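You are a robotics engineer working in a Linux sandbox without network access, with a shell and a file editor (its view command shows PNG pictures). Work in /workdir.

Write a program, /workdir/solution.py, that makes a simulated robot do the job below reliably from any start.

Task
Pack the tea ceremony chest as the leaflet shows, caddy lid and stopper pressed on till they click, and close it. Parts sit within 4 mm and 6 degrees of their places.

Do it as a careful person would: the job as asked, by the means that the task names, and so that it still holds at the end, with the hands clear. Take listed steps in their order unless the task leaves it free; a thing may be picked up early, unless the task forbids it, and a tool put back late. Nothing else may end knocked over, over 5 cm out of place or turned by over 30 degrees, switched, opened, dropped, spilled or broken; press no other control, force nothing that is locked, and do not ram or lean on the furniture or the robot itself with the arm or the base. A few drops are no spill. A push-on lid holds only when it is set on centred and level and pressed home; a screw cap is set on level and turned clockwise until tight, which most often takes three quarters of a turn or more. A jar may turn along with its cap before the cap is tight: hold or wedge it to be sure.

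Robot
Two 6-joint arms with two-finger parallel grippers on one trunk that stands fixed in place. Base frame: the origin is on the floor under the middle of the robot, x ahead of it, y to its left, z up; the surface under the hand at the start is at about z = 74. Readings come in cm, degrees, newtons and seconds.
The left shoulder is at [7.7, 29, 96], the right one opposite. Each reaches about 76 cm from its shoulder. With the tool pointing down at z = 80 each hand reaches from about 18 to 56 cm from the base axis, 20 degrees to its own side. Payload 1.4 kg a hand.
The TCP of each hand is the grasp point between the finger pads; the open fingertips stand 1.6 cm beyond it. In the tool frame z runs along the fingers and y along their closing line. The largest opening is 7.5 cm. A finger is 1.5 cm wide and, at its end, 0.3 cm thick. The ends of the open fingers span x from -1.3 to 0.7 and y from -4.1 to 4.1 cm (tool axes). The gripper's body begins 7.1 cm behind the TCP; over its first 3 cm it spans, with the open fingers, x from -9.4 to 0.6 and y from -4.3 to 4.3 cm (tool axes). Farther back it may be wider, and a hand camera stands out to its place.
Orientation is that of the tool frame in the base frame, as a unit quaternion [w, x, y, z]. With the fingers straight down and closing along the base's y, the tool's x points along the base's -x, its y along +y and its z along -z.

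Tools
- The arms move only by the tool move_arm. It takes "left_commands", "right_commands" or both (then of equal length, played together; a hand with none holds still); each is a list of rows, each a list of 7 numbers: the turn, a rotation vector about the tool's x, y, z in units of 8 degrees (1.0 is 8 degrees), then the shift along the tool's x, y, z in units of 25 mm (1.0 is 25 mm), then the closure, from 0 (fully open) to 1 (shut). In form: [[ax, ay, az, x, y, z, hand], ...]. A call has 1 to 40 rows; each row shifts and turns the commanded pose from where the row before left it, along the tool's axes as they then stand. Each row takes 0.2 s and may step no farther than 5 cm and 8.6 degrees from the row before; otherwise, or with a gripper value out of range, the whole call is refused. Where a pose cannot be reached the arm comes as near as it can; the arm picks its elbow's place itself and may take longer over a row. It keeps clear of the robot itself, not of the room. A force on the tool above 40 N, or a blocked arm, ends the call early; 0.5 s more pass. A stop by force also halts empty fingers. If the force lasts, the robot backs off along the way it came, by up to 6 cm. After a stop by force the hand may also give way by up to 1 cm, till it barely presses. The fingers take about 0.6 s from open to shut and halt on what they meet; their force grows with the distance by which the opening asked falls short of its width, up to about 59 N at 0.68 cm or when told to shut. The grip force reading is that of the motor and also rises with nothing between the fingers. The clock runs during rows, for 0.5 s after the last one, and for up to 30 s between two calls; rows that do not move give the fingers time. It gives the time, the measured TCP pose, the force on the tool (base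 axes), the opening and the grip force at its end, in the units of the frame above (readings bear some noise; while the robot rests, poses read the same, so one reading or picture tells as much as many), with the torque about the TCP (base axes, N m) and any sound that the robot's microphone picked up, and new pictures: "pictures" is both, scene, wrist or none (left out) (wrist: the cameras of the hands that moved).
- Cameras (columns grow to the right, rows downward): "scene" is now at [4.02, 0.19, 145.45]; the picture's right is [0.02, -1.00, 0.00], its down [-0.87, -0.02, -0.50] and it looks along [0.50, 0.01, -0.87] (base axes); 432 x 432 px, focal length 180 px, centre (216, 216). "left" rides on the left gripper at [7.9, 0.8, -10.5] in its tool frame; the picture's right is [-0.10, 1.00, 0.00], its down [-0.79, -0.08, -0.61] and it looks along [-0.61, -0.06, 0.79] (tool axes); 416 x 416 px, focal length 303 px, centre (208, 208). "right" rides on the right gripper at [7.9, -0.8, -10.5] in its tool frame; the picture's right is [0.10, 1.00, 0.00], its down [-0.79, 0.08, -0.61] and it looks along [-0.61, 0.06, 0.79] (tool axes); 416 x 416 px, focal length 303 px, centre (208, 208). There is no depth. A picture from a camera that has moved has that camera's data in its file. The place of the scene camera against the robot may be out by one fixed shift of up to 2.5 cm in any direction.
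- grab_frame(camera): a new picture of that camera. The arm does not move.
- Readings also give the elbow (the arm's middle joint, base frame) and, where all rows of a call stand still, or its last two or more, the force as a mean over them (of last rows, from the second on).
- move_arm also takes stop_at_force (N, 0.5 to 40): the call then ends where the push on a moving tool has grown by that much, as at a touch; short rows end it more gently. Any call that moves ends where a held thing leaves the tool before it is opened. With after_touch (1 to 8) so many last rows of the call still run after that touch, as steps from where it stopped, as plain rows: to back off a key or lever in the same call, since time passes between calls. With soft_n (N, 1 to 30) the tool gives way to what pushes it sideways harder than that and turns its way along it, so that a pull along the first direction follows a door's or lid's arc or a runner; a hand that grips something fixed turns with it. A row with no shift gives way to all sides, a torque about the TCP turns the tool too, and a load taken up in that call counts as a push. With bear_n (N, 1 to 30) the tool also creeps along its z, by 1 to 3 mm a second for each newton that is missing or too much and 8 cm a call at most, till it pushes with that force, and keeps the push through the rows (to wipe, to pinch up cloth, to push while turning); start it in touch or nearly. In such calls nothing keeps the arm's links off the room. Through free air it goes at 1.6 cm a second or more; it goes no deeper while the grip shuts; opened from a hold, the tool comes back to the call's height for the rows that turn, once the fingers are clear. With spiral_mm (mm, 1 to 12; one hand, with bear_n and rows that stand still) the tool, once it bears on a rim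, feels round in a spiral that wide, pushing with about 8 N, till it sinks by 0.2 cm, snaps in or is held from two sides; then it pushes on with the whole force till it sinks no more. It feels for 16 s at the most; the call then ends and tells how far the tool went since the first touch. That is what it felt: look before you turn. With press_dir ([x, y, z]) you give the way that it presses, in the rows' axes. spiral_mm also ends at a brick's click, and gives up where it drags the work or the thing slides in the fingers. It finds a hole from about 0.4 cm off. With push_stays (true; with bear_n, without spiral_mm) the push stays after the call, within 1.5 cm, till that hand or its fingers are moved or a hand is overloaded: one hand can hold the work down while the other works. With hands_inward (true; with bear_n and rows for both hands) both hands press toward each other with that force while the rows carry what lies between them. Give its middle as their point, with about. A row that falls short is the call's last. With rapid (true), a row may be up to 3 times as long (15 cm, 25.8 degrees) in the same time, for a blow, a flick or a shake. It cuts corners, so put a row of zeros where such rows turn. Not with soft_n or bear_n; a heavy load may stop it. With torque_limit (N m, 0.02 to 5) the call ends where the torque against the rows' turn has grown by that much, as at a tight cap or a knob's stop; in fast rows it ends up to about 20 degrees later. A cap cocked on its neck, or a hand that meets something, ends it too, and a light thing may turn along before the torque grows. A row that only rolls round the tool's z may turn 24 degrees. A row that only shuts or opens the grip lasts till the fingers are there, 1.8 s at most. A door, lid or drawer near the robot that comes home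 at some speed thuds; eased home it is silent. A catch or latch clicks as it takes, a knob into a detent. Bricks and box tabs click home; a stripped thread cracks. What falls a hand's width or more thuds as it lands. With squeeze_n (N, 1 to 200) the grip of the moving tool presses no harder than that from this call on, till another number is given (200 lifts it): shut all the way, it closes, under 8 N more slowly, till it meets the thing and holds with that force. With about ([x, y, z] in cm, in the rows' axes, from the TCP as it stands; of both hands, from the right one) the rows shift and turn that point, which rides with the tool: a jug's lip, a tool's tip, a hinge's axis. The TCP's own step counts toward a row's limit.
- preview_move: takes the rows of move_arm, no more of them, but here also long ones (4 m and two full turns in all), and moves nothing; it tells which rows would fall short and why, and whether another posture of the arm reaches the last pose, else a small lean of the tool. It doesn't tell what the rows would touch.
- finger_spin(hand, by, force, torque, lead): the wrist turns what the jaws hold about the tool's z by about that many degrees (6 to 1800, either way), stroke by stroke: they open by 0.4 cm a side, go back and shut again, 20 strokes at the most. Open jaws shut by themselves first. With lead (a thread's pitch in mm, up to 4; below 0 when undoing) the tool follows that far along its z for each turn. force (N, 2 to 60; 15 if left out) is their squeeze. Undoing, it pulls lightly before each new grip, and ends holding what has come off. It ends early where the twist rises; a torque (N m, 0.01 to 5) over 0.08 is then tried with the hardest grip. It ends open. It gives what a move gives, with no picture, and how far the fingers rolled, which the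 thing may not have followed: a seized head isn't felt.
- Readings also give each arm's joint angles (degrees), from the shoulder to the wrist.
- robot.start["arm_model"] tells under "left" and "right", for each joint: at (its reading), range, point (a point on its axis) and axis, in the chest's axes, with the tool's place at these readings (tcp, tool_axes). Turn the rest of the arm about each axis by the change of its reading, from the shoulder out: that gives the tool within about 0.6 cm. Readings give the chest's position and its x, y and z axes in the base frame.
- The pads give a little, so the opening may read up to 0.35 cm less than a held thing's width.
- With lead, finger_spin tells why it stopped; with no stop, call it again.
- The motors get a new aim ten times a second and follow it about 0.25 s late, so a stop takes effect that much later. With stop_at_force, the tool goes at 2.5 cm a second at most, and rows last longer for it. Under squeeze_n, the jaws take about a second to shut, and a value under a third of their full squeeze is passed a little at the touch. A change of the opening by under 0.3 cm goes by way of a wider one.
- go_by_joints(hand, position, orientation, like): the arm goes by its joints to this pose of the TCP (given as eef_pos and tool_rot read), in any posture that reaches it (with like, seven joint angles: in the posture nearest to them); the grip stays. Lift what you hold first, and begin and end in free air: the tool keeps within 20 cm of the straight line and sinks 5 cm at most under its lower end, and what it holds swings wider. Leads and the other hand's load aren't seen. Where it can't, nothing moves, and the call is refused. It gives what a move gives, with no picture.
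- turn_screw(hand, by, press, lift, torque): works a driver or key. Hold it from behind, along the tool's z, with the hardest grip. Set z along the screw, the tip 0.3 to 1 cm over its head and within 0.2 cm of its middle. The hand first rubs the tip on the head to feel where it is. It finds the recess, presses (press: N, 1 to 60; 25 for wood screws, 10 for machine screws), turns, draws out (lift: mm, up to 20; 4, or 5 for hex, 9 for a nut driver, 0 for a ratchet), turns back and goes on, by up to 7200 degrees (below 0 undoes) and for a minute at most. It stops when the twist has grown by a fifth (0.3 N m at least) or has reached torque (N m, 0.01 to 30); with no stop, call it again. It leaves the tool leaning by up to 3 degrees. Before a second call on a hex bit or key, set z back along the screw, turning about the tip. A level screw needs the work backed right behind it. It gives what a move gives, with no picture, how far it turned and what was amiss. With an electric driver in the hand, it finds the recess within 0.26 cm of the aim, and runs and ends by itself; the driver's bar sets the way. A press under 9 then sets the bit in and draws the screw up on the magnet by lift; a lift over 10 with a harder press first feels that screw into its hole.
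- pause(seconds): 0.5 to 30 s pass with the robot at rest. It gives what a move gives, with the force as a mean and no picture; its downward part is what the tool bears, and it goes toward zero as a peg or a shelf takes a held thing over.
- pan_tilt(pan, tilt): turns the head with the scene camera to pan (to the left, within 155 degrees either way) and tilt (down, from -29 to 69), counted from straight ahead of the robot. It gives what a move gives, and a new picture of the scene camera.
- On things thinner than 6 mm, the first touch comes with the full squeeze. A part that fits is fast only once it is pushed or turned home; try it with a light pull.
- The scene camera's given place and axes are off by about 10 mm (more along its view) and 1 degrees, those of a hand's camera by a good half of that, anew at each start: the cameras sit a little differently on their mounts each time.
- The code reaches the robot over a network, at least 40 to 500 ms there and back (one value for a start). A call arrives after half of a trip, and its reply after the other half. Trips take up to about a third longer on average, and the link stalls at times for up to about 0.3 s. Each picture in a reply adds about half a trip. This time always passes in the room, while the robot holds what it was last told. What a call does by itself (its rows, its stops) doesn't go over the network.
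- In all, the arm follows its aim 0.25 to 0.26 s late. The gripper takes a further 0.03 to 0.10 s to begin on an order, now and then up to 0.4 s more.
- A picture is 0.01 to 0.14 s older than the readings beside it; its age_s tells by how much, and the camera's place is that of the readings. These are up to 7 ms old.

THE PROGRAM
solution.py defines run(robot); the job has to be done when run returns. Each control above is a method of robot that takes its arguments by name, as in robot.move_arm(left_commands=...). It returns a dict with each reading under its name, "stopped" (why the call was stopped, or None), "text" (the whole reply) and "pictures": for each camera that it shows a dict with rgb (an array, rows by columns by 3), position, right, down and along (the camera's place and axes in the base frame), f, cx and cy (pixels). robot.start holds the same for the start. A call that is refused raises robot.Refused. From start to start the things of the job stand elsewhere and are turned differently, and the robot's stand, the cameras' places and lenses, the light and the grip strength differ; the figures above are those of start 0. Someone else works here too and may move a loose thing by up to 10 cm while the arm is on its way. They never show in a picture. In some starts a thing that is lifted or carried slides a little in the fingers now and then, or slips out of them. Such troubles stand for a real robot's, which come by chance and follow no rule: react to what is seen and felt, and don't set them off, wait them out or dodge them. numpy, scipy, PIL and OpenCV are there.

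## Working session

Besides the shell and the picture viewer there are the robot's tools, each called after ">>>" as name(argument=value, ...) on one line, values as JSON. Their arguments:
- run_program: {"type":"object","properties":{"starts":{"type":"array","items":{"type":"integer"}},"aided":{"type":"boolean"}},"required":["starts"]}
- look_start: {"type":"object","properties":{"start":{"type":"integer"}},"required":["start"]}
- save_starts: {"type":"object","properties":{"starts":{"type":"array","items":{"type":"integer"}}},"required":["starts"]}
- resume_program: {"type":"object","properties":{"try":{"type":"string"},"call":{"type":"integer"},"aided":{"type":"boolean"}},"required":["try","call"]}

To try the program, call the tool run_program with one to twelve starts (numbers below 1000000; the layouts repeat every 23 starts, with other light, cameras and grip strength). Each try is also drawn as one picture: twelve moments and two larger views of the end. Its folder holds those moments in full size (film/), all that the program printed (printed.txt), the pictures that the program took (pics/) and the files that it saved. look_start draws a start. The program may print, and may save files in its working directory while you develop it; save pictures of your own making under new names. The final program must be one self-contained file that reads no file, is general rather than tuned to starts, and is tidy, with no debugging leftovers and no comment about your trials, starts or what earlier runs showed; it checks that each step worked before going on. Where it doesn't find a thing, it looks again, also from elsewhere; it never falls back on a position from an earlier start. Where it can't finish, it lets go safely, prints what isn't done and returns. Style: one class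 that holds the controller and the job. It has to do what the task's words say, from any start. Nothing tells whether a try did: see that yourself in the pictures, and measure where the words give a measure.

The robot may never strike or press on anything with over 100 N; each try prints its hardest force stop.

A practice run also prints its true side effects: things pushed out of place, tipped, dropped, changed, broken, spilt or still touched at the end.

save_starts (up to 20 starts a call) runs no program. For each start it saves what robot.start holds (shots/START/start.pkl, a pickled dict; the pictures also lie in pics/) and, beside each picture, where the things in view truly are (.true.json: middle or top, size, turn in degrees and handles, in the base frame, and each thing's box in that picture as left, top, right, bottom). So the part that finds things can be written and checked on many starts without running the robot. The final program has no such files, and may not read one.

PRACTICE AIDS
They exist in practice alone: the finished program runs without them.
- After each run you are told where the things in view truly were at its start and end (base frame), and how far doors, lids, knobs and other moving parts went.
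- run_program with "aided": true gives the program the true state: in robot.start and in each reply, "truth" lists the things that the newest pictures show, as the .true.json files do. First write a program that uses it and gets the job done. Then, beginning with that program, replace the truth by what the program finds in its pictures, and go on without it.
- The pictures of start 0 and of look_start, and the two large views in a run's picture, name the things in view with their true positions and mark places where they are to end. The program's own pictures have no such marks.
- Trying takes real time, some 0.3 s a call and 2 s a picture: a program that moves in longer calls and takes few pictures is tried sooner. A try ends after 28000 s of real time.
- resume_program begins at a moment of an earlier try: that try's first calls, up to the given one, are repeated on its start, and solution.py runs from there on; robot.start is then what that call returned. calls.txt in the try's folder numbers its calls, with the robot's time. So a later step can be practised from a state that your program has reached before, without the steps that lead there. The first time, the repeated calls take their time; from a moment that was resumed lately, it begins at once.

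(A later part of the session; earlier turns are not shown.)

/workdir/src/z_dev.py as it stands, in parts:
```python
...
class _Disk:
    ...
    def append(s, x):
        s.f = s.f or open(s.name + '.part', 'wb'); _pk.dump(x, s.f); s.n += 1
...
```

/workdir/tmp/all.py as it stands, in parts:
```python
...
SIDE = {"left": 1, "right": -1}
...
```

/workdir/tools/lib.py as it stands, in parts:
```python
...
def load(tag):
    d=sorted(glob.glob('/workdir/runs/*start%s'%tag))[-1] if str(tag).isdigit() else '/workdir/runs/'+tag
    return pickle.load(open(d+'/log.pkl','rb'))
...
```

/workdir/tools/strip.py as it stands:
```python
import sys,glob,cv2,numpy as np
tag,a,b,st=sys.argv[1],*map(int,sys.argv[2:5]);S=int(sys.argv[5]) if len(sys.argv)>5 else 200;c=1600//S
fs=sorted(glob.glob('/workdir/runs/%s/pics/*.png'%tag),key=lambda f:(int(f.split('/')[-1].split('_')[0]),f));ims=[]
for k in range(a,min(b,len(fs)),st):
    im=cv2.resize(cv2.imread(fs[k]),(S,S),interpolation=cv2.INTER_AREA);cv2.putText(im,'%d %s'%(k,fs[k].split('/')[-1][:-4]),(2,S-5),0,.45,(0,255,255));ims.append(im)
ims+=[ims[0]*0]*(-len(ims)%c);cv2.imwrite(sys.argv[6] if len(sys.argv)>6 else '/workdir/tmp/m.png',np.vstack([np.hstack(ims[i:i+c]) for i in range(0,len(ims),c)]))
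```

View /workdir/tmp/m.png

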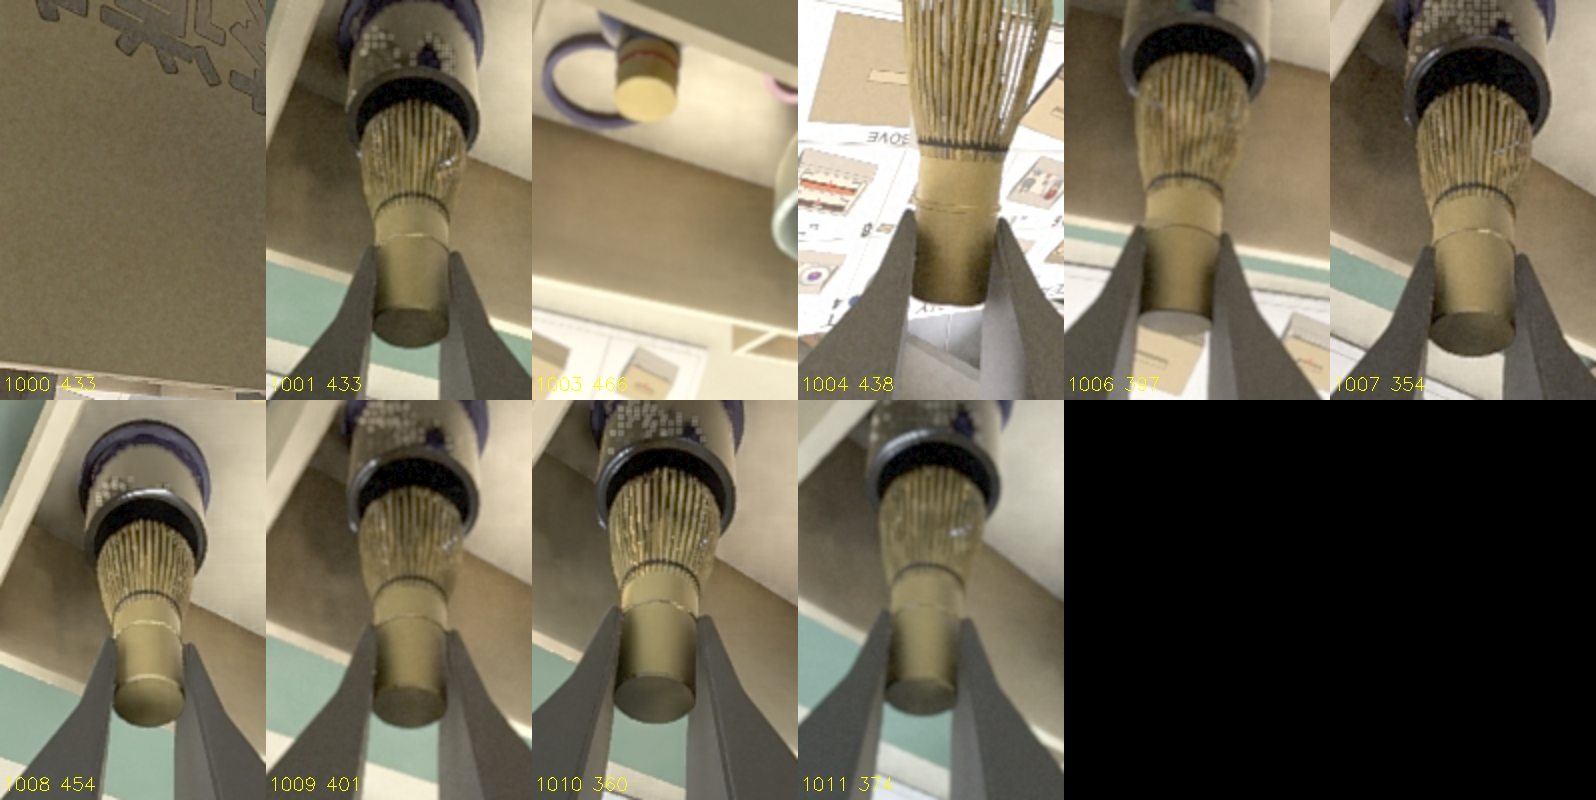

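```bash
cd /workdir/tools; python - <<'E'
import cv2,glob,numpy as np
d='/workdir/runs/038_start1002/'
a=cv2.imread(d+'film.png');print(a.shape,sorted(glob.glob(d+'film/*'))[-1],len(glob.glob(d+'pics/*.png')))
h=a.shape[0];a=a[int(h*.52):];cv2.imwrite('/workdir/tmp/m2.png',cv2.resize(a,None,fx=1200/a.shape[1],fy=1200/a.shape[1],interpolation=cv2.INTER_AREA))
E
python strip.py 038_start1002 268 300 2 200; python - <<'E'
from lib import *
o=[]
for t in ('034_start77','034_start85','034_start86'):
    for n,k,r in load(t):
        if 'squeeze_n' in k:
            for h in SIDE:
                if h+'_commands' in k and k[h+'_commands'][-1][6]<1: o.append(r[h+'_grip_width']-7.5*(1-k[h+'_commands'][-1][6]))
print(np.sort(o))
E
```

```text
(1000, 1280, 3) /workdir/runs/038_start1002/film/11_2533s.png 563
[-0.04 -0.01 -0.01 -0.01 -0.01 -0.01 -0.01 -0.01 -0.01 -0.01 -0.01 -0.01 -0.01 -0.01 -0.01 -0.01 -0.01 -0.01 -0.01 -0.01 -0.01 -0.    0.    0.    0.    0.    0.    0.
  0.    0.    0.    0.    0.    0.    0.    0.    0.    0.    0.    0.    0.    0.    0.    0.01  0.01  0.01  0.01  0.01  0.01  0.01  0.01  0.01  0.01  0.01  0.01  0.01
  0.01  0.01  0.01  0.01  0.02  0.02]
```

View /workdir/tmp/m.png

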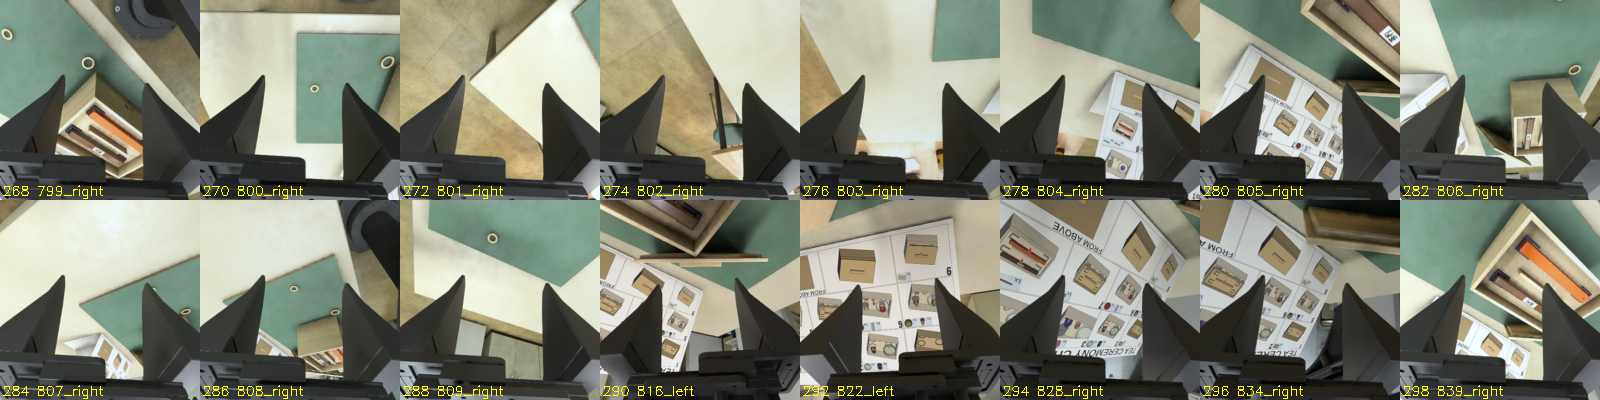

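View /workdir/tmp/m2.png

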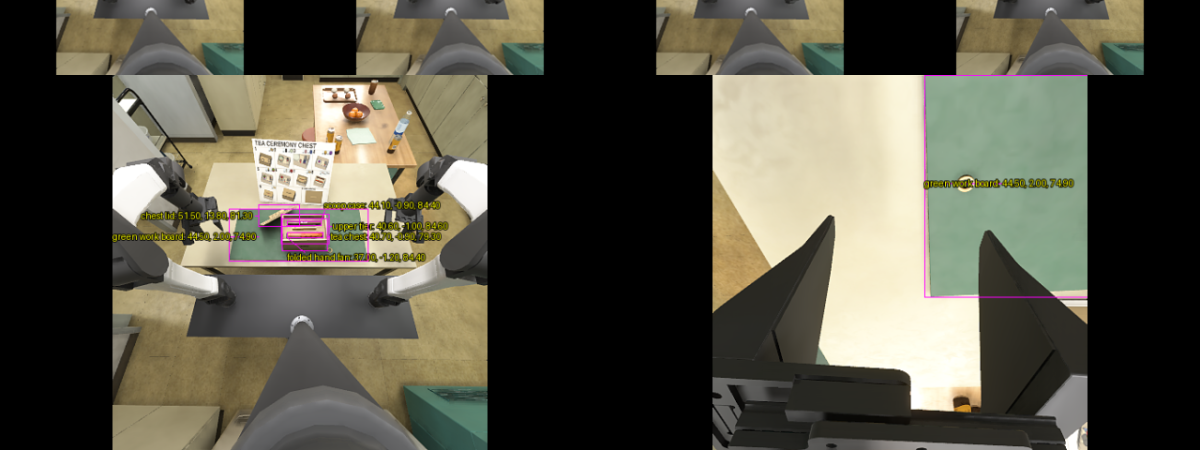

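```bash
cd /workdir/src; wc -l *.py; cat d_plans.py
```

```text
   349 a_geom.py
    52 b_parts.py
    37 c_colour.py
   188 c_vision.py
   346 c_where.py
   103 d_paths.py
   214 d_plans.py
    33 e_class.py
   108 f_belief.py
   289 f_seeing.py
   181 g_motion.py
   106 h_plan.py
   252 i_handle.py
   171 y_job.py
    80 z_dev.py
  2509 total
# ---------------------------------------------------------------------------------- grips

# The middle of the rounded end of a finger, and its very tip, in tool axes.
PAD = np.array([0.05, 0.0, 0.85])
TIP = np.array([0.25, 0.0, 1.58])

# Where the pads may take each part: distance from its middle, height, width there, a price, and for a bar
# the angles round its length.  A bar that lies far off is fetched aslant; a box held by its wall is only slid along.
BAR_SPOTS = [(0, 1.12, 1.8, 0), (0, 1.5, 1.8, 2), (0, 1.6, 1.7, 1, 90, 180, 270), (0, 1.5, 2.1, 8, 20, -20)]
SPOTS = {
    "chest": [(7.25, 7.0, 0.5, 0)],
    "tier": [(0, 1.7, 0.6, 0), (7.2, 2.1, 0.6, 0)],
    "lid": [(0, 2.33, 1.5, 0)],
    "fan": BAR_SPOTS,
    "case": BAR_SPOTS,
    "bowl": [(4.55, 4.7, 0.45, 0)],
    "pad": [(0, 1.05, 4.2, 0)],
    "caddy": [(0, 2.3, 4.6, 0), (0, 1.8, 4.5, 0.6)],
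    "cap": [(0, 1.07, 4.6, 0)],
    "stopper": [(0, 1.75, 1.78, 0), (0, 1.05, 1.78, 0.6)],
    "jar": [(0, 4.75, 2.0, 0.2), (0, 2.0, 3.76, 0), (0, 1.1, 3.76, 0.3)],
    "tube": [(0, 4.4, 3.96, 0.4), (0, 3.7, 3.96, 0), (0, 2.5, 3.96, 0), (0, 1.1, 3.96, 0.4)],
    "holder": [(0, 3.3, 2.6, 0.2), (0, 2.4, 2.6, 0), (0, 1.1, 2.6, 0.4)],
    "whisk": [(0, 5.75, 1.8, 0), (0, 4.4, 1.8, 0), (0, 1.1, 3.0, 1.0)],
    "linen": [(0, 4.8, 1.72, 0), (0, 3.0, 1.72, 0)],
}

# How much wider than a part the fingers must be able to open.
SLACK = 0.7

# The room that a hand should have to spare, and the least that will do where there is no other way.
ROOMY, TIGHT = 0.05, -0.25


@lru_cache(None)
def symmetries(name):
    """The turns that leave a part as it was."""
    count = 36 if PARTS[name].round else 2 if name in ("tier", "lid") else 1
    turns = [yawed(2 * np.pi * k / count) for k in range(count)]
    return np.array(turns + [turned_over(name, T, (np.pi, 0, 0)) for T in turns if name in REVERSIBLE])


def turn_prices(name):
    """A price for each of a part's symmetries: a box is turned end for end only where nothing else will do."""
    return 2.0 * (name in RIMS) * np.arange(len(symmetries(name)))


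@lru_cache(None)
def grips(name, sliding):
    """All ways to hold a part, to carry or to slide it: tool poses in its frame, with their widths and prices."""
    shape, ways = PARTS[name], []
    pitches = list(range(-60, 150 if shape.round else 50, 5))
    if shape.round and name not in ("bowl", *REVERSIBLE):
        pitches += [*range(-180, -60, 10), *range(150, 180, 10)]
    for out, height, width, price, *rolls in (spot for spot in SPOTS[name] if (spot[0] > 7) == sliding):
        balls, spot = hand_balls(width + SLACK), (0, out, height) if shape.round else (-out, 0, height)
        for roll in rolls or [0]:
            for heading in (0, 180) if name == "bowl" else (0,) if shape.round else (-90, 90):
                for pitch in pitches:
                    short = yawed(heading * DEG)[:3, 0] * (-0.95 if name == "bowl" else 0.35) * np.sin(pitch * DEG) ** 3
                    tool = (turned_over(name, np.eye(4), (0, roll * DEG, 0))
                            @ aim(spot - short, heading * DEG, pitch * DEG) @ pose(-PAD))
                    if (distance(name, np.eye(4), apply(tool, balls[:, :3])) > balls[:, 3] + 0.05).all():
                        extra = np.interp(pitch, (-20, 0, 15, 25, 85), (2, 0.8, 0, 0, 1))
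                        ways.append((tool, width, price + extra, roll))
    tools, widths, prices, rolls = map(np.array, zip(*ways))
    return Record(tools=tools, widths=widths, prices=prices, aslant=rolls % 90 > 0)


def body_gaps(tools, balls):
    """How far balls that ride on the tool are from the robot's stand and from the posts under its shoulders."""
    x, y, z = np.moveaxis(apply(tools, balls[:, :3]), -1, 0)
    post = np.sqrt((x - 6) ** 2 + (abs(y) - 30) ** 2 + (z - 96.5).clip(0) ** 2) - 8.5
    return np.minimum(np.max([x - 18, abs(y) - 45, z - 86.5], 0), post) - balls[:, 3]


def gaps(tools, balls, parts):
    """How far balls that ride on the tool are from the table, from some parts and from the robot's body."""
    return np.minimum(clearance(apply(tools, balls[:, :3]), parts) - balls[:, 3], body_gaps(tools, balls) - 0.6)


def kept_off(hand, q):
    """Joint angles like q, but with the hand moved out till it is clear of the robot's body."""
    tools = np.array([pose((far, 0, far / 3)) for far in np.arange(0, 18, 0.5)]) @ forward(hand, q)[0]
    steps = (body_gaps(tools, OPEN_HAND).min(1) > 0.6).argmax()
    return q + (joints_for(hand, tools[steps]) - joints_for(hand, tools[0]) if steps else 0)


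def way_out(tool):
    """The steepest way up along which the fingers pass what lies between them."""
    return unit(UP - tool[2, 1] * tool[:3, 1])


def rise_for(name, T, parts):
    """How far a part must go straight up from a pose to be clear of all that is close round it."""
    points = apply(T, PARTS[name].points)
    tops = [apply(where, PARTS[other].points)[:, 2].max() for other, where in parts.items()
            if distance(other, where, points).min() < 2.5]
    return max([4.5] + [top + 1.5 - points[:, 2].min() for top in tops])


def depth_under(name, T, parts):
    """How far a part can go straight down from a pose till it meets something."""
    depths = np.arange(0, 50, 0.25)
    points = apply(T, PARTS[name].points) - depths[:, None, None] * UP
    return depths[(clearance(points, parts).min(1) < 0.05).argmax()]


def free_map(parts, reserved):
    """For each cell of the map, its signed distance from all parts and from some kept areas."""
    free = np.ones(MAP_SHAPE, np.uint8)
    areas = [apply(T, body.edges[:, :3]) for name, T in parts.items() for body in PARTS[name].solids[name == "board":]]
    for area in areas + reserved:
        cv2.fillConvexPoly(free, cv2.convexHull(map_pixels(area).round().astype(np.int32)), 0)
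    return MAP_CELL * (cv2.distanceTransform(free, cv2.DIST_L2, 5) - cv2.distanceTransform(1 - free, cv2.DIST_L2, 5))


def map_pixels(points):
    return ((points[..., :2] - MAP_CORNER) / MAP_CELL)[..., ::-1]


def free_spots(name, turn, parts, reserved, near, count):
    """Points, well apart, on bare level ground where a part that is turned like this has room."""
    board, shape = parts["board"], PARTS[name]
    spots = apply(board, np.mgrid[-15:14:2, -55:56:1, 0:1].reshape(3, -1).T)
    outline = np.vstack([size * (shape.points[::2] - shape.middle) for size in (0.3, 0.65, 1)]) @ turn[:3, :3].T
    points = spots[:, None] + outline
    off_board = (abs(apply(inverse(board), points)[..., :2]) - PARTS["board"].high[:2]).max(-1)
    apart = sample(free_map(parts, reserved), map_pixels(points)).min(1)
    room = np.minimum(apart, 1 + np.maximum(off_board.min(1), -off_board.max(1)))
    spots[:, 2] = ground(board, spots)
    worth, chosen = np.minimum(room, 4.5) + 0.2 * np.minimum(apart, 12) - 0.06 * norm(spots[:, :2] - near), []
    for spot in spots[[k for k in np.argsort(-worth) if room[k] > 1.5]]:
        if len(chosen) < count and all(norm(spot - other) > 8 for other in chosen):
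            chosen.append(spot)
    return chosen


def stages(name, T, parts, reserved):
    """Ways to set a part down for a new grip, the plain ones first: where it is let go and where it comes to rest."""
    shape, yaws = PARTS[name], [yawed(yaw_of(parts["board"]) + 45 * DEG * k) for k in range(8)]
    turns = [(turn, turn) for turn in (yaws[:1] if shape.round else yaws[:3] + yaws[-1:] if name in RIMS else yaws)]
    if tilt_of(T) > 60 * DEG:
        lying = T if tilt_of(T) < 120 * DEG else pose(turn=(0, np.pi / 2, 0))
        turns += [(turn @ lying, turn @ lying) for turn in yaws] if shape.round else [
            (turn @ pose(turn=(0, (rest + lean) * DEG, 0)), turn @ pose(turn=(0, rest * DEG, 0)))
            for turn in yaws[::2] for rest, lean in ((0, 32), (0, -32), (90, 32))]
        turns += [(turn @ pose(turn=(0, 8 * DEG, 0)), turn) for turn in yaws[::2] if name == "stopper"]

    def standing(turn, spot):
        middle = about_middle(name, spot, turn)
        return shifted(middle, UP * (spot[2] - apply(middle, shape.points)[:, 2].min() + 0.05))

    own = np.copysign(28, T[1, 3])
    return [(standing(let_go, spot + 0.8 * UP * tilt_of(inverse(rest) @ let_go)), standing(rest, spot))
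            for let_go, rest in turns for side, count in ((own, 4), (-own, 1))
            for spot in free_spots(name, rest, parts, reserved, (40, side),
                                   count + 4 * (shape.round and rest[2, 2] > 0.9))]


def misfit(name, T, goal):
    """How far a part's middle is from where another pose has it, and by what angle it is off."""
    middle = PARTS[name].middle
    if PARTS[name].round:
        angle = tilt_of(inverse(goal) @ T)
        angle = min(angle, np.pi - angle) if name in REVERSIBLE else angle
    else:
        angle = min(norm(twist_of(inverse(goal @ turn) @ T)[3:]) for turn in symmetries(name))
    return norm(apply(T, middle) - apply(goal, middle)), angle


def raised(hand, q, height):
    """Joint angles like q, but lifted at the shoulder till the tool is about that high."""
    for _ in range(25):
        if forward(hand, q)[0][2, 3] < height:
            q = np.clip(q + np.array([0, -2, 0, 2, 0, 0]) * DEG, JOINT_LOW + 2 * DEG, JOINT_HIGH - 2 * DEG)
    return q


def rounded(hand, corners):
    """A joint path through some corners, which it cuts a little."""
    path = np.vstack([np.linspace(a, b, 12) for a, b in zip(corners, corners[1:])])
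    for _ in range(8):
        path[1:-1] = (path[:-2] + path[1:-1] + path[2:]) / 3
    path[1:-1] = [kept_off(hand, q) for q in path[1:-1]]
    return path


# The leaflet's steps: what each part goes into, where, and how far it slides in at the end.
PLACES = {
    "tube": ("chest", (3.3, -6.6, 0.62), 0.6),
    "bowl": ("chest", (0, 5.2, 0.62), 0.6),
    "holder": ("chest", (-4.0, -1.8, 0.62), 0.6),
    "jar": ("chest", (-3.3, -7.0, 0.62), 0.6),
    "stopper": ("jar", (0, 0, 4.32), 0.68),
    "pad": ("bowl", (0, 0, 1.6), 0),
    "whisk": ("tube", (0, 0, 0.4), 4.6),
    "caddy": ("bowl", (0, 0, 2.48), 0),
    "linen": ("holder", (0, 0, 0.4), 3.6),
    "cap": ("caddy", (0, 0, 2.7), 0.5),
    "tier": ("chest", (0, 0, 8.0), 0.6),
    "fan": ("tier", (-3.6, 0, 0.62), 0.5),
    "case": ("tier", (3.6, 0, 0.62), 0.5),
    "lid": ("tier", (0, 0, 2.6), 0.6),
}
CLICKING = ("stopper", "cap")

# Offsets at which a part is tried on its seat.
DITHER = np.array([[0, 0, 0]] * 2 + [size * yawed(2.4 * k)[:3, 0] for k, size in enumerate(np.linspace(0.1, 0.2, 8))])

# Where the hands reach the open boxes well: within some distance of a point.
WORK_SPOTS = {"chest": ((39.0, -2.0), 0.0), "tier": ((6.0, 30.0), 45.0)}
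```

```bash
cd /workdir/src; cat i_handle.py
```

```text
    # -------------------------------------------------------------------------- handling

    def widest(self, name, tool, width):
        """The widest useful opening with which the fingers have room round a part."""
        openings = np.minimum(width + np.array([2.4, 1.7, 1.2, SLACK]), WIDE)
        points = apply(tool, np.array([hand_balls(opening)[:-len(HAND_BALLS), :3] for opening in openings]))
        room = np.array([distance(other, T, points).min(1) for other, T in self.parts(name).items()])
        return openings[(room > np.minimum(0.3, room[:, -1:] - 0.05)).all(0).argmax()]

    def lift(self, hand, height):
        """Go straight up, by so much or as far as the arm can."""
        ends = [shifted(self.at(hand), rise * UP) for rise in np.arange(0.5, height + 0.3, 0.5)]
        angles = [self.motor_joints(hand, T) for T in ends]
        able = np.cumprod([joint_room(q) > DEG and q[2] > STRETCHED and body_gaps(T, OPEN_HAND).min() > 0
                           for q, T in zip(angles, ends)]).sum()
        if able:
            self.line(hand, ends[able - 1], free=False)

    def pick(self, name, plan):
        """Take hold of a part as planned.  False if it turns out to lie elsewhere."""
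        hand, planned = plan.hand, self.at(name)
        tool, rise = planned @ plan.tool, rise_for(name, planned, self.parts(name))
        self.arms[hand].opening = self.widest(name, tool, plan.width)
        self.travel(hand, shifted(tool, rise * UP))
        for height in (1.6, 0):
            self.shake(name, 0.05)
            if self.confirm(name, self.look(hand), 0.6 if height and name != self.last_found else 0.4) is False:
                self.lose(name, "is not where it was")
            off, angle = misfit(name, self.at(name), planned)
            goal = shifted(self.at(name) @ plan.tool, height * way_out(tool))
            if off > 0.7 or angle > 10 * DEG or joint_room(self.motor_joints(hand, goal)) < DEG:
                self.lift(hand, tool[2, 3] + rise - self.at(hand)[2, 3])
                return False
            self.line(hand, goal)
        for _ in range(2):
            self.settle(hand, self.at(name) @ plan.tool, PAD, (0.08, 0.04, DEG, DEG), 4)
            if norm(apply(self.at(hand) - self.at(name) @ plan.tool, PAD)) < 0.4:
                break
        else:
            self.mishaps.append(tool)
            self.lose(name, "is blocked from this side")
        self.set_opening(hand, 0)
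        width = self.state.opening[hand]
        if not max(plan.width - 0.7, 0.05) < width < plan.width + 0.5:
            self.set_opening(hand, max(width, plan.width) + SLACK)
            self.mishaps.append(tool)
            self.lose(name, "was missed by the fingers")
        error = twist_of(inverse(self.at(hand)) @ self.at(name) @ plan.tool)
        self.put(name, self.at(hand) @ nudge(error * [1, 0, 1, 0, 1, 0]) @ inverse(plan.tool), hand)
        self.shake(name, 0.22)
        if name == "bowl":
            self.loosen(name, 0.05, 7 * DEG, self.at(hand) @ pose(PAD))
        self.arms[hand].width, self.arms[hand].sliding = width, plan.sliding
        return True

    def let_go(self, hand, carrier):
        """Open the fingers round the part that they hold and draw them off it."""
        name = self.held(hand)
        self.relax(hand)
        self.attach(name, carrier)
        self.set_opening(hand, self.widest(name, self.at(hand), self.state.opening[hand] + 0.2))
        if abs(self.at(hand)[2, 1]) > 0.3:
            self.line(hand, shifted(self.at(hand), 2.5 * way_out(self.at(hand))), speed=0.2, free=False)
        self.lift(hand, max(4.5, rise_for(name, self.at(name), self.parts(name)) - 1))
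        self.shake(name, 0.2)

    def set_down(self, hand, base, goal):
        """Bring a held part to a pose in the frame of another.  False if the present grip doesn't allow it.

        A part that sits so deep in the fingers that they would land first is let go a little higher.
        """
        name = self.held(hand)
        entry = 0 if base in ("board", "bowl") else PLACES[name][2]
        for _ in range(3):
            parts = self.parts(name)
            rise = rise_for(name, self.at(base) @ goal, parts)
            for drop in (0, 0.2) if entry else (0, 0.2, 0.5, 1.0):
                spots = shifted(goal, drop * UP) @ symmetries(name)
                prices = turn_prices(name) + self.prices(hand, self.tool_for(name, base, spots),
                                                         self.arms[hand].width + SLACK, rise, parts, TIGHT)
                if np.isfinite(prices.min()):
                    break
            else:
                return False
            spot = spots[prices.argmin()]
            planned = self.tool_for(name, base, spot)
            self.travel(hand, shifted(planned, rise * UP))
            if base != "board":
                self.witness(hand, [shifted(planned, height * UP) for height in (entry + 0.3, -0.5, rise / 2)])
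            self.shake(name, 0.12)
            self.look_again(name, base)
            if norm(apply(self.tool_for(name, base, spot), PAD) - apply(planned, PAD)) < 0.7:
                break
        self.line(hand, *(self.tool_for(name, base, spot, height) for height in (rise - 0.7, entry + 0.7)))
        self.look_again(name, base)
        if base == "board":
            self.line(hand, self.tool_for(name, base, spot, -0.15), speed=0.2, free=False)
        else:
            self.insert(hand, base, spot, entry)
        self.let_go(hand, "board" if base == "board" else self.box)
        return True

    def tool_for(self, name, base, spot, height=0.0):
        """The tool pose that has a held part so high over a spot in the frame of another."""
        return shifted(self.at(base) @ spot @ inverse(self.nodes[name].local), height * UP)

    def look_again(self, name, base):
        """See anew how a part lies in its hand, and where the one is that it goes into."""
        hand = self.nodes[name].parent
        views = self.look(hand) if base == "board" else self.look(OTHER[hand], hand)
        if base != "board" and self.confirm(self.box, views) is False:
            self.lose(self.box, "is not where it was")
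        for other in [name] if base in ("board", self.box) else [base, name]:
            self.confirm(other, views)

    def witness(self, hand, tools):
        """Bring the other hand's camera to watch this hand's part at the first of some poses, clear of them all."""
        name = self.held(hand)
        points = apply(tools[0] @ self.nodes[name].local, PARTS[name].points[::6])
        self.watch(OTHER[hand], points, name, eyes=[apply(tools[0], self.nodes[hand + " camera"].local[:3, 3])],
                   others=[self.reach(hand, tool) for tool in tools])

    def insert(self, hand, base, spot, entry):
        """Lower a held part into its seat, trying a little to each side if it lands on the rim.

        The part passes the rim by the shoulder alone, so that the other joints' friction cannot lead it astray.
        """
        name = self.held(hand)
        foot = UP * PARTS[name].high[2] * (spot[2, 2] < 0)
        tolerances = (0.03, 0.15, DEG, 3 * DEG) if PARTS[name].round else (0.03, 0.15, 0.6 * DEG, 0.25 * DEG)
        for attempt, aside in enumerate(DITHER):
            point = apply(self.nodes[name].local, foot)
            swing = self.levers(hand, point)[:3, 1]
            slant = swing / swing[2]
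            for _ in range(3):
                hover = shifted(self.tool_for(name, base, spot, entry), aside + 0.35 * slant)
                if norm(twist_of(inverse(self.at(hand)) @ hover)[3:]) > 13 * DEG:
                    raise RuntimeError("the %s has turned in the fingers" % name)
                self.settle(hand, hover, point, tolerances, 8, slant)
                self.look_again(name, base)
                miss = apply(self.at(name) - self.at(base) @ spot, foot) - entry * UP - aside
                if norm(miss - miss[2] * slant) < 0.06:
                    break
            tool = self.tool_for(name, base, spot)
            drop = np.eye(6)[1] * (tool[2, 3] + entry - 0.2 - self.at(hand)[2, 3]) / swing[2]
            self.follow({hand: [self.state.q[hand] + share * drop for share in (0.3, 0.65, 1)]}, False)
            for depth in (0.75, 1.1) if entry else ():
                self.line(hand, shifted(tool, (entry - depth) * UP), speed=0.2, free=False)
                if self.at(hand)[2, 3] < tool[2, 3] + entry - 0.3:
                    break
            if self.at(hand)[2, 3] < tool[2, 3] + entry - 0.3 or not entry or name in CLICKING:
                if self.at(hand)[2, 3] > tool[2, 3] + 0.1:
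                    self.line(hand, shifted(tool, -0.15 * UP), speed=0.2, free=False)
                seated = self.at(hand)[2, 3] < tool[2, 3] + 0.2 + 0.1 * attempt
                if name not in CLICKING or self.press(hand, name, 14) or seated:
                    return
                self.relax(hand)
                self.shake(name, 0.15)
            self.lift(hand, 0.7)
        self.mishaps.append(tool)
        raise RuntimeError("the %s does not go into its seat" % name)

    def clicked(self, name):
        return self.clicks > CLICKING.index(name)

    def press(self, hand, name, most):
        """Press straight down on a part, harder and harder, up to so many newtons.  True once it clicks."""
        q, per_newton = self.state.q[hand], -0.01 * self.levers(hand, PAD)[2] / STIFFNESS
        for force in np.arange(3.5, most + 1, 3.5):
            if not self.clicked(name):
                self.send({hand: list(np.linspace(self.arms[hand].command, q + force * per_newton, 4)[1:])})
        return self.clicked(name)

    def press_on(self, name):
        """Press a lid or stopper that sits on its place home with the shut fingertips."""
        top = apply(self.at(name), UP * PARTS[name].high[2])
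        tools = np.array([aim(top, heading * DEG, pitch * DEG) @ pose(-TIP)
                          for heading in range(0, 360, 15) for pitch in (0, 10, 20)])
        prices = np.array([self.prices(hand, tools, 0, 6, self.parts(name)) for hand in SIDE])
        side, way = np.unravel_index(prices.argmin(), prices.shape)
        hand, tool = list(SIDE)[side], inverse(self.at(name)) @ tools[way]
        self.arms[hand].opening = 0.1
        self.travel(hand, shifted(tools[way], 6 * UP))
        for height in (1.5, 0.3):
            self.confirm(name, self.look(hand))
            self.line(hand, shifted(self.at(name) @ tool, height * UP))
        self.settle(hand, shifted(self.at(name) @ tool, 0.3 * UP), TIP, (0.06, 0.15, 2 * DEG, 3 * DEG), 4)
        self.line(hand, shifted(self.at(name) @ tool, -0.15 * UP), speed=0.2, free=False)
        self.press(hand, name, 25)
        self.relax(hand)
        self.lift(hand, 6)
        return self.sits(name) and self.clicked(name)

    def move(self, name, base, spots):
        """Take a part one move nearer to one of some spots in the frame of another.  True once it is there."""
        plan = self.plan(name, [self.at(base) @ spot for spot in spots])
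        if plan is None:
            self.bring_in_reach(name)
            return False
        if not self.pick(name, plan):
            return False
        self.lift(plan.hand, rise_for(name, self.at(name), self.parts(name)))
        self.confirm(name, self.look(plan.hand))
        base = base if plan.last else "board"
        if self.set_down(plan.hand, base, spots[plan.number] if plan.last else inverse(self.at(base)) @ plan.target):
            if base == "board":
                self.see_resting(name, plan.hand, self.at(name) @ inverse(plan.target) @ plan.rest)
            return plan.last
        self.set_aside(plan.hand)
        return False

    def see_resting(self, name, hand, T):
        """See how a part has come to rest that a hand has just left at about this pose."""
        tipped = misfit(name, self.at(name), T)[1] > 10 * DEG
        self.rest(name, T)
        if tipped or not self.confirm(name, self.look(hand)):
            self.search(name)

    def set_aside(self, hand):
        """Set a held part down on any free spot."""
        name = self.held(hand)
        for T, _ in stages(name, self.at(name), self.parts(name), self.reserved):
            if self.set_down(hand, "board", inverse(self.at("board")) @ T):
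                return
        raise RuntimeError("there is no room to set the %s down" % name)

    def rake(self, name):
        """Draw a part that is too far off to grip nearer, with the shut fingers laid over it."""
        points, parts = apply(self.at(name), PARTS[name].points), self.parts(name)
        middle = points.mean(0)
        hand = min(SIDE, key=lambda hand: norm(middle - shoulder(hand)))
        bearing, radius = to_polar(hand, middle)
        out = yawed(bearing)[:3, 0]
        edge = np.r_[middle[:2], points[:, 2].max() - 0.55] + out * ((points - middle) @ out).max()
        beyond = np.repeat([1.2, 0.6, 0, -0.8, -1.6], 12)
        turns = [pose(turn=np.cross(out, UP) * lean * DEG) @ aim((0, 0, 0), bearing + heading * DEG, pitch * DEG)
                 for lean in (45, 50, 55) for heading in (-90, 90) for pitch in (5, 15)] * 5
        tools = np.array([placed(turn, edge + far * out) @ pose((0, 0, -1.55)) for turn, far in zip(turns, beyond)])
        prices = self.prices(hand, tools, 0, 4, parts) - 3 * beyond
        if radius < 52 or np.isinf(prices.min()):
            self.lose(name, "lies where no grip brings it to its place")
        tool = tools[prices.argmin()]
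        way = 0.5 * np.cumprod([clearance(points - far * out + 0.5 * UP, parts).min() > 0.3
                                for far in np.arange(1, 9, 0.5)]).sum()
        self.arms[hand].opening = 0
        self.travel(hand, shifted(tool, 4 * UP))
        self.confirm(name, self.look(hand))
        tool = shifted(tool, np.clip(apply(self.at(name), PARTS[name].points).mean(0) - middle, -1, 1) - 0.3 * UP)
        self.line(hand, tool, shifted(tool, -way * out), speed=0.2, free=False)
        self.lift(hand, 6)
        self.search(name)
```

```bash
cd /workdir/src; cat y_job.py
```

```text
    # ------------------------------------------------------------------------------- job

    def persist(self, name, step, tries=14):
        """Repeat a step on a part till it reports success, putting things right after each mishap."""
        troubled = False
        for _ in range(tries):
            try:
                if troubled:
                    self.recover()
                troubled = False
                if name in self.missing:
                    self.search(name)
                if step(name):
                    return
            except self.troubles as trouble:
                print("Trying again:", trouble)
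                troubled = True
        raise RuntimeError("the %s could not be brought to its place" % name)

    def recover(self):
        """Leave both hands empty and clear of the parts, and find the chest if it is not where it was."""
        for hand in sorted(SIDE, key=lambda hand: (not self.held(hand), self.at(hand)[2, 3])):
            with suppress(*self.troubles):
                if self.held(hand) and self.arms[hand].sliding:
                    self.let_go(hand, "board")
                self.lift(hand, self.safe_height() + 5 + 5 * bool(self.held(hand)) - self.at(hand)[2, 3])
        if self.box in self.missing:
            self.search(self.box)
        for hand in SIDE:
            if self.held(hand):
                self.set_aside(hand)

    def clear_away(self, name):
        """Move a part out of the area that is kept free.  True once it is out."""
        if sample(free_map({}, self.reserved), map_pixels(apply(self.at(name), PARTS[name].points))).min() > 0.7:
            return True
        spots = [inverse(self.at("board")) @ T for T, _ in stages(name, np.eye(4), self.parts(name), self.reserved)]
        return self.move(name, "board", spots)

    def make_room(self, name, way):
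        """Clear the loose parts out of the way along which an open box is to slide."""
        outline = apply(self.at(name), PARTS[name].points)
        self.reserved = [np.vstack([outline, outline + way])]
        for other in reversed(PLACES):
            if other not in (name, *self.done):
                self.persist(other, self.clear_away)

    def bring_in_reach(self, name):
        """Help a part that no grip brings to its place: draw the chest nearer, or else the part."""
        out_of_reach = np.isinf(self.options_here(name, grips(name, False), TIGHT)).all()
        if out_of_reach or not self.done or self.draw_near(self.box):
            if name != "tier":
                self.rake(name)
            elif self.draw_near(name):
                self.make_room(name, (-8, 2, 0))

    def draw_near(self, name):
        """Slide an open box by its wall towards the spot where the hands reach it best.  True if it comes no nearer."""
        start, (target, within) = self.at(name), WORK_SPOTS["chest" if name == self.box else name]
        room, outline = free_map(self.parts(name, *self.contents(name)), []), PARTS[name].points

        def cost(T):
            return max(norm(T[:2, 3] - target) - within, 0) + 0.1 * norm((T - start)[:2, 3])

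        def free(T):
            spare = sample(room, map_pixels(np.linspace(apply(start, outline), apply(T, outline), 12))).min(1)
            return (spare > np.minimum(1, spare[0] - 0.3 + np.linspace(0, 0.15, 12) * norm((T - start)[:2, 3]))).all()

        yaw, height = (yaw_of(self.at("board")), start[2, 3]) if name == self.box else (yaw_of(start), TABLE + 1)
        goals = [yawed(turn, (*(start[:2, 3] + (x, y)), height))
                 for x in range(-24, 11) for y in range(-14, 15) for turn in (yaw, yaw_of(start))]
        goal = next(filter(free, sorted(goals, key=cost)), start)
        if cost(start) < max(cost(goal) + 1.2, 3):
            return True
        plan = self.plan(name, [goal], sliding=True)
        if plan is None:
            self.lose(name, "cannot be gripped by its wall")
        if not self.pick(name, plan):
            return False
        tool = goal @ inverse(self.nodes[name].local)
        self.line(plan.hand, placed(tool, np.r_[tool[:2, 3], self.at(plan.hand)[2, 3]]), speed=0.25, free=False)
        self.let_go(plan.hand, "board")
        if not self.confirm(name, self.look(plan.hand)):
            self.lose(name, "is not where it was left")
        return norm((self.at(name) - start)[:2, 3]) < 0.7

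    def place(self, name):
        """What a part goes into, and its pose there.

        In the bowl, which has some play in its ring, that is halfway between the middles of the two.
        Once it has clicked on, the cap carries the caddy.
        """
        base, at, _ = PLACES[name]
        if name == "cap" and self.clicked(name):
            base, at = "bowl", np.add(at, PLACES["caddy"][1])
        if base == "bowl":
            at = at + apply(inverse(self.at(base)) @ self.at("chest"), np.array(PLACES[base][1])) * (0.5, 0.5, 0)
        return base, pose(at)

    def sits(self, name):
        """Look whether a part is at its place.  In the bowl nothing guides it, so a few tries go into centring it."""
        if misfit(name, self.at(name), self.at(PLACES[name][0]) @ pose(PLACES[name][1]))[0] > 1.5:
            return False
        self.shake(self.box, 0.05)
        views = self.look(*SIDE)
        if self.confirm(self.box, views) is False and name not in RIMS:
            self.lose(self.box, "is not where it was")
        if not self.confirm(name, views):
            self.search(name)
        base, spot = self.place(name)
        shape, error = PARTS[name], inverse(self.at(base) @ spot) @ self.at(name)
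        limit = min(0.11 + 0.04 * len(self.aims[name][1:]) + 0.08 * (name == "cap"), 0.32) if base == "bowl" else 0.36
        return (norm(apply(error, shape.middle)[:2]) < limit and misfit(name, error, np.eye(4))[1] < 5 * DEG
                and apply(error, shape.points)[:, 2].max() < shape.points[:, 2].max() + 0.28)

    def pack(self, name):
        """Take a part a step towards its place in the chest.  True once it is seen, or heard, to sit there."""
        if name == "stopper" and self.clicked(name):
            return True
        if name in self.unread:
            self.find_top(name)
        if self.sits(name):
            if name not in CLICKING or self.clicked(name):
                return True
            if self.press_on(name):
                return False
        if self.box == "chest" and norm(self.at("chest")[:2, 3] - self.chest_left_at) > 3:
            if not self.draw_near("chest"):
                return False
            self.chest_left_at = self.at("chest")[:2, 3]
        base, spot = self.place(name)
        miss = (inverse(self.at(base)) @ self.at(name) - spot)[:3, 3] * (1, 1, 0)
        aim_off = (self.aims[name][-1] - 0.4 * miss) * (base == "bowl" and norm(miss) < 1)
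        if self.move(name, base, [shifted(spot, aim_off)]):
            self.aims[name].append(aim_off)
        return False

    def work(self):
        self.survey()
        self.make_room("chest", (WORK_SPOTS["chest"][0][0] - self.at("chest")[0, 3], 0, 0))
        for name in PLACES:
            self.persist(name, self.pack)
            self.done.append(name)
            if name == "tier":
                self.attach("tier", "board")
                self.rest("tier", self.at("tier"))
                self.attach("chest", "tier")
                self.box = "tier"

    def withdraw(self):
        """Put down what a hand still holds, and take both hands clear of the work."""
        with suppress(*self.troubles):
            self.recover()
        for hand in sorted(SIDE, key=lambda hand: self.state.q[hand][0]):
            with suppress(*self.troubles):
                for name in self.contents(hand)[:1]:
                    depth = depth_under(name, self.at(name), self.parts(name))
                    self.line(hand, shifted(self.at(hand), -depth * UP), speed=0.2, free=False)
                    self.let_go(hand, "board")
            with suppress(*self.troubles):
                self.park(hand)


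def run(robot):
    packer = Packer(robot)
    try:
        packer.work()
        print("The chest is packed and closed.")
    except Exception as trouble:
        print("Stopped: %s.  Not done: %s." % (trouble, ", ".join(name for name in PLACES if name not in packer.done)))
    packer.withdraw()
```

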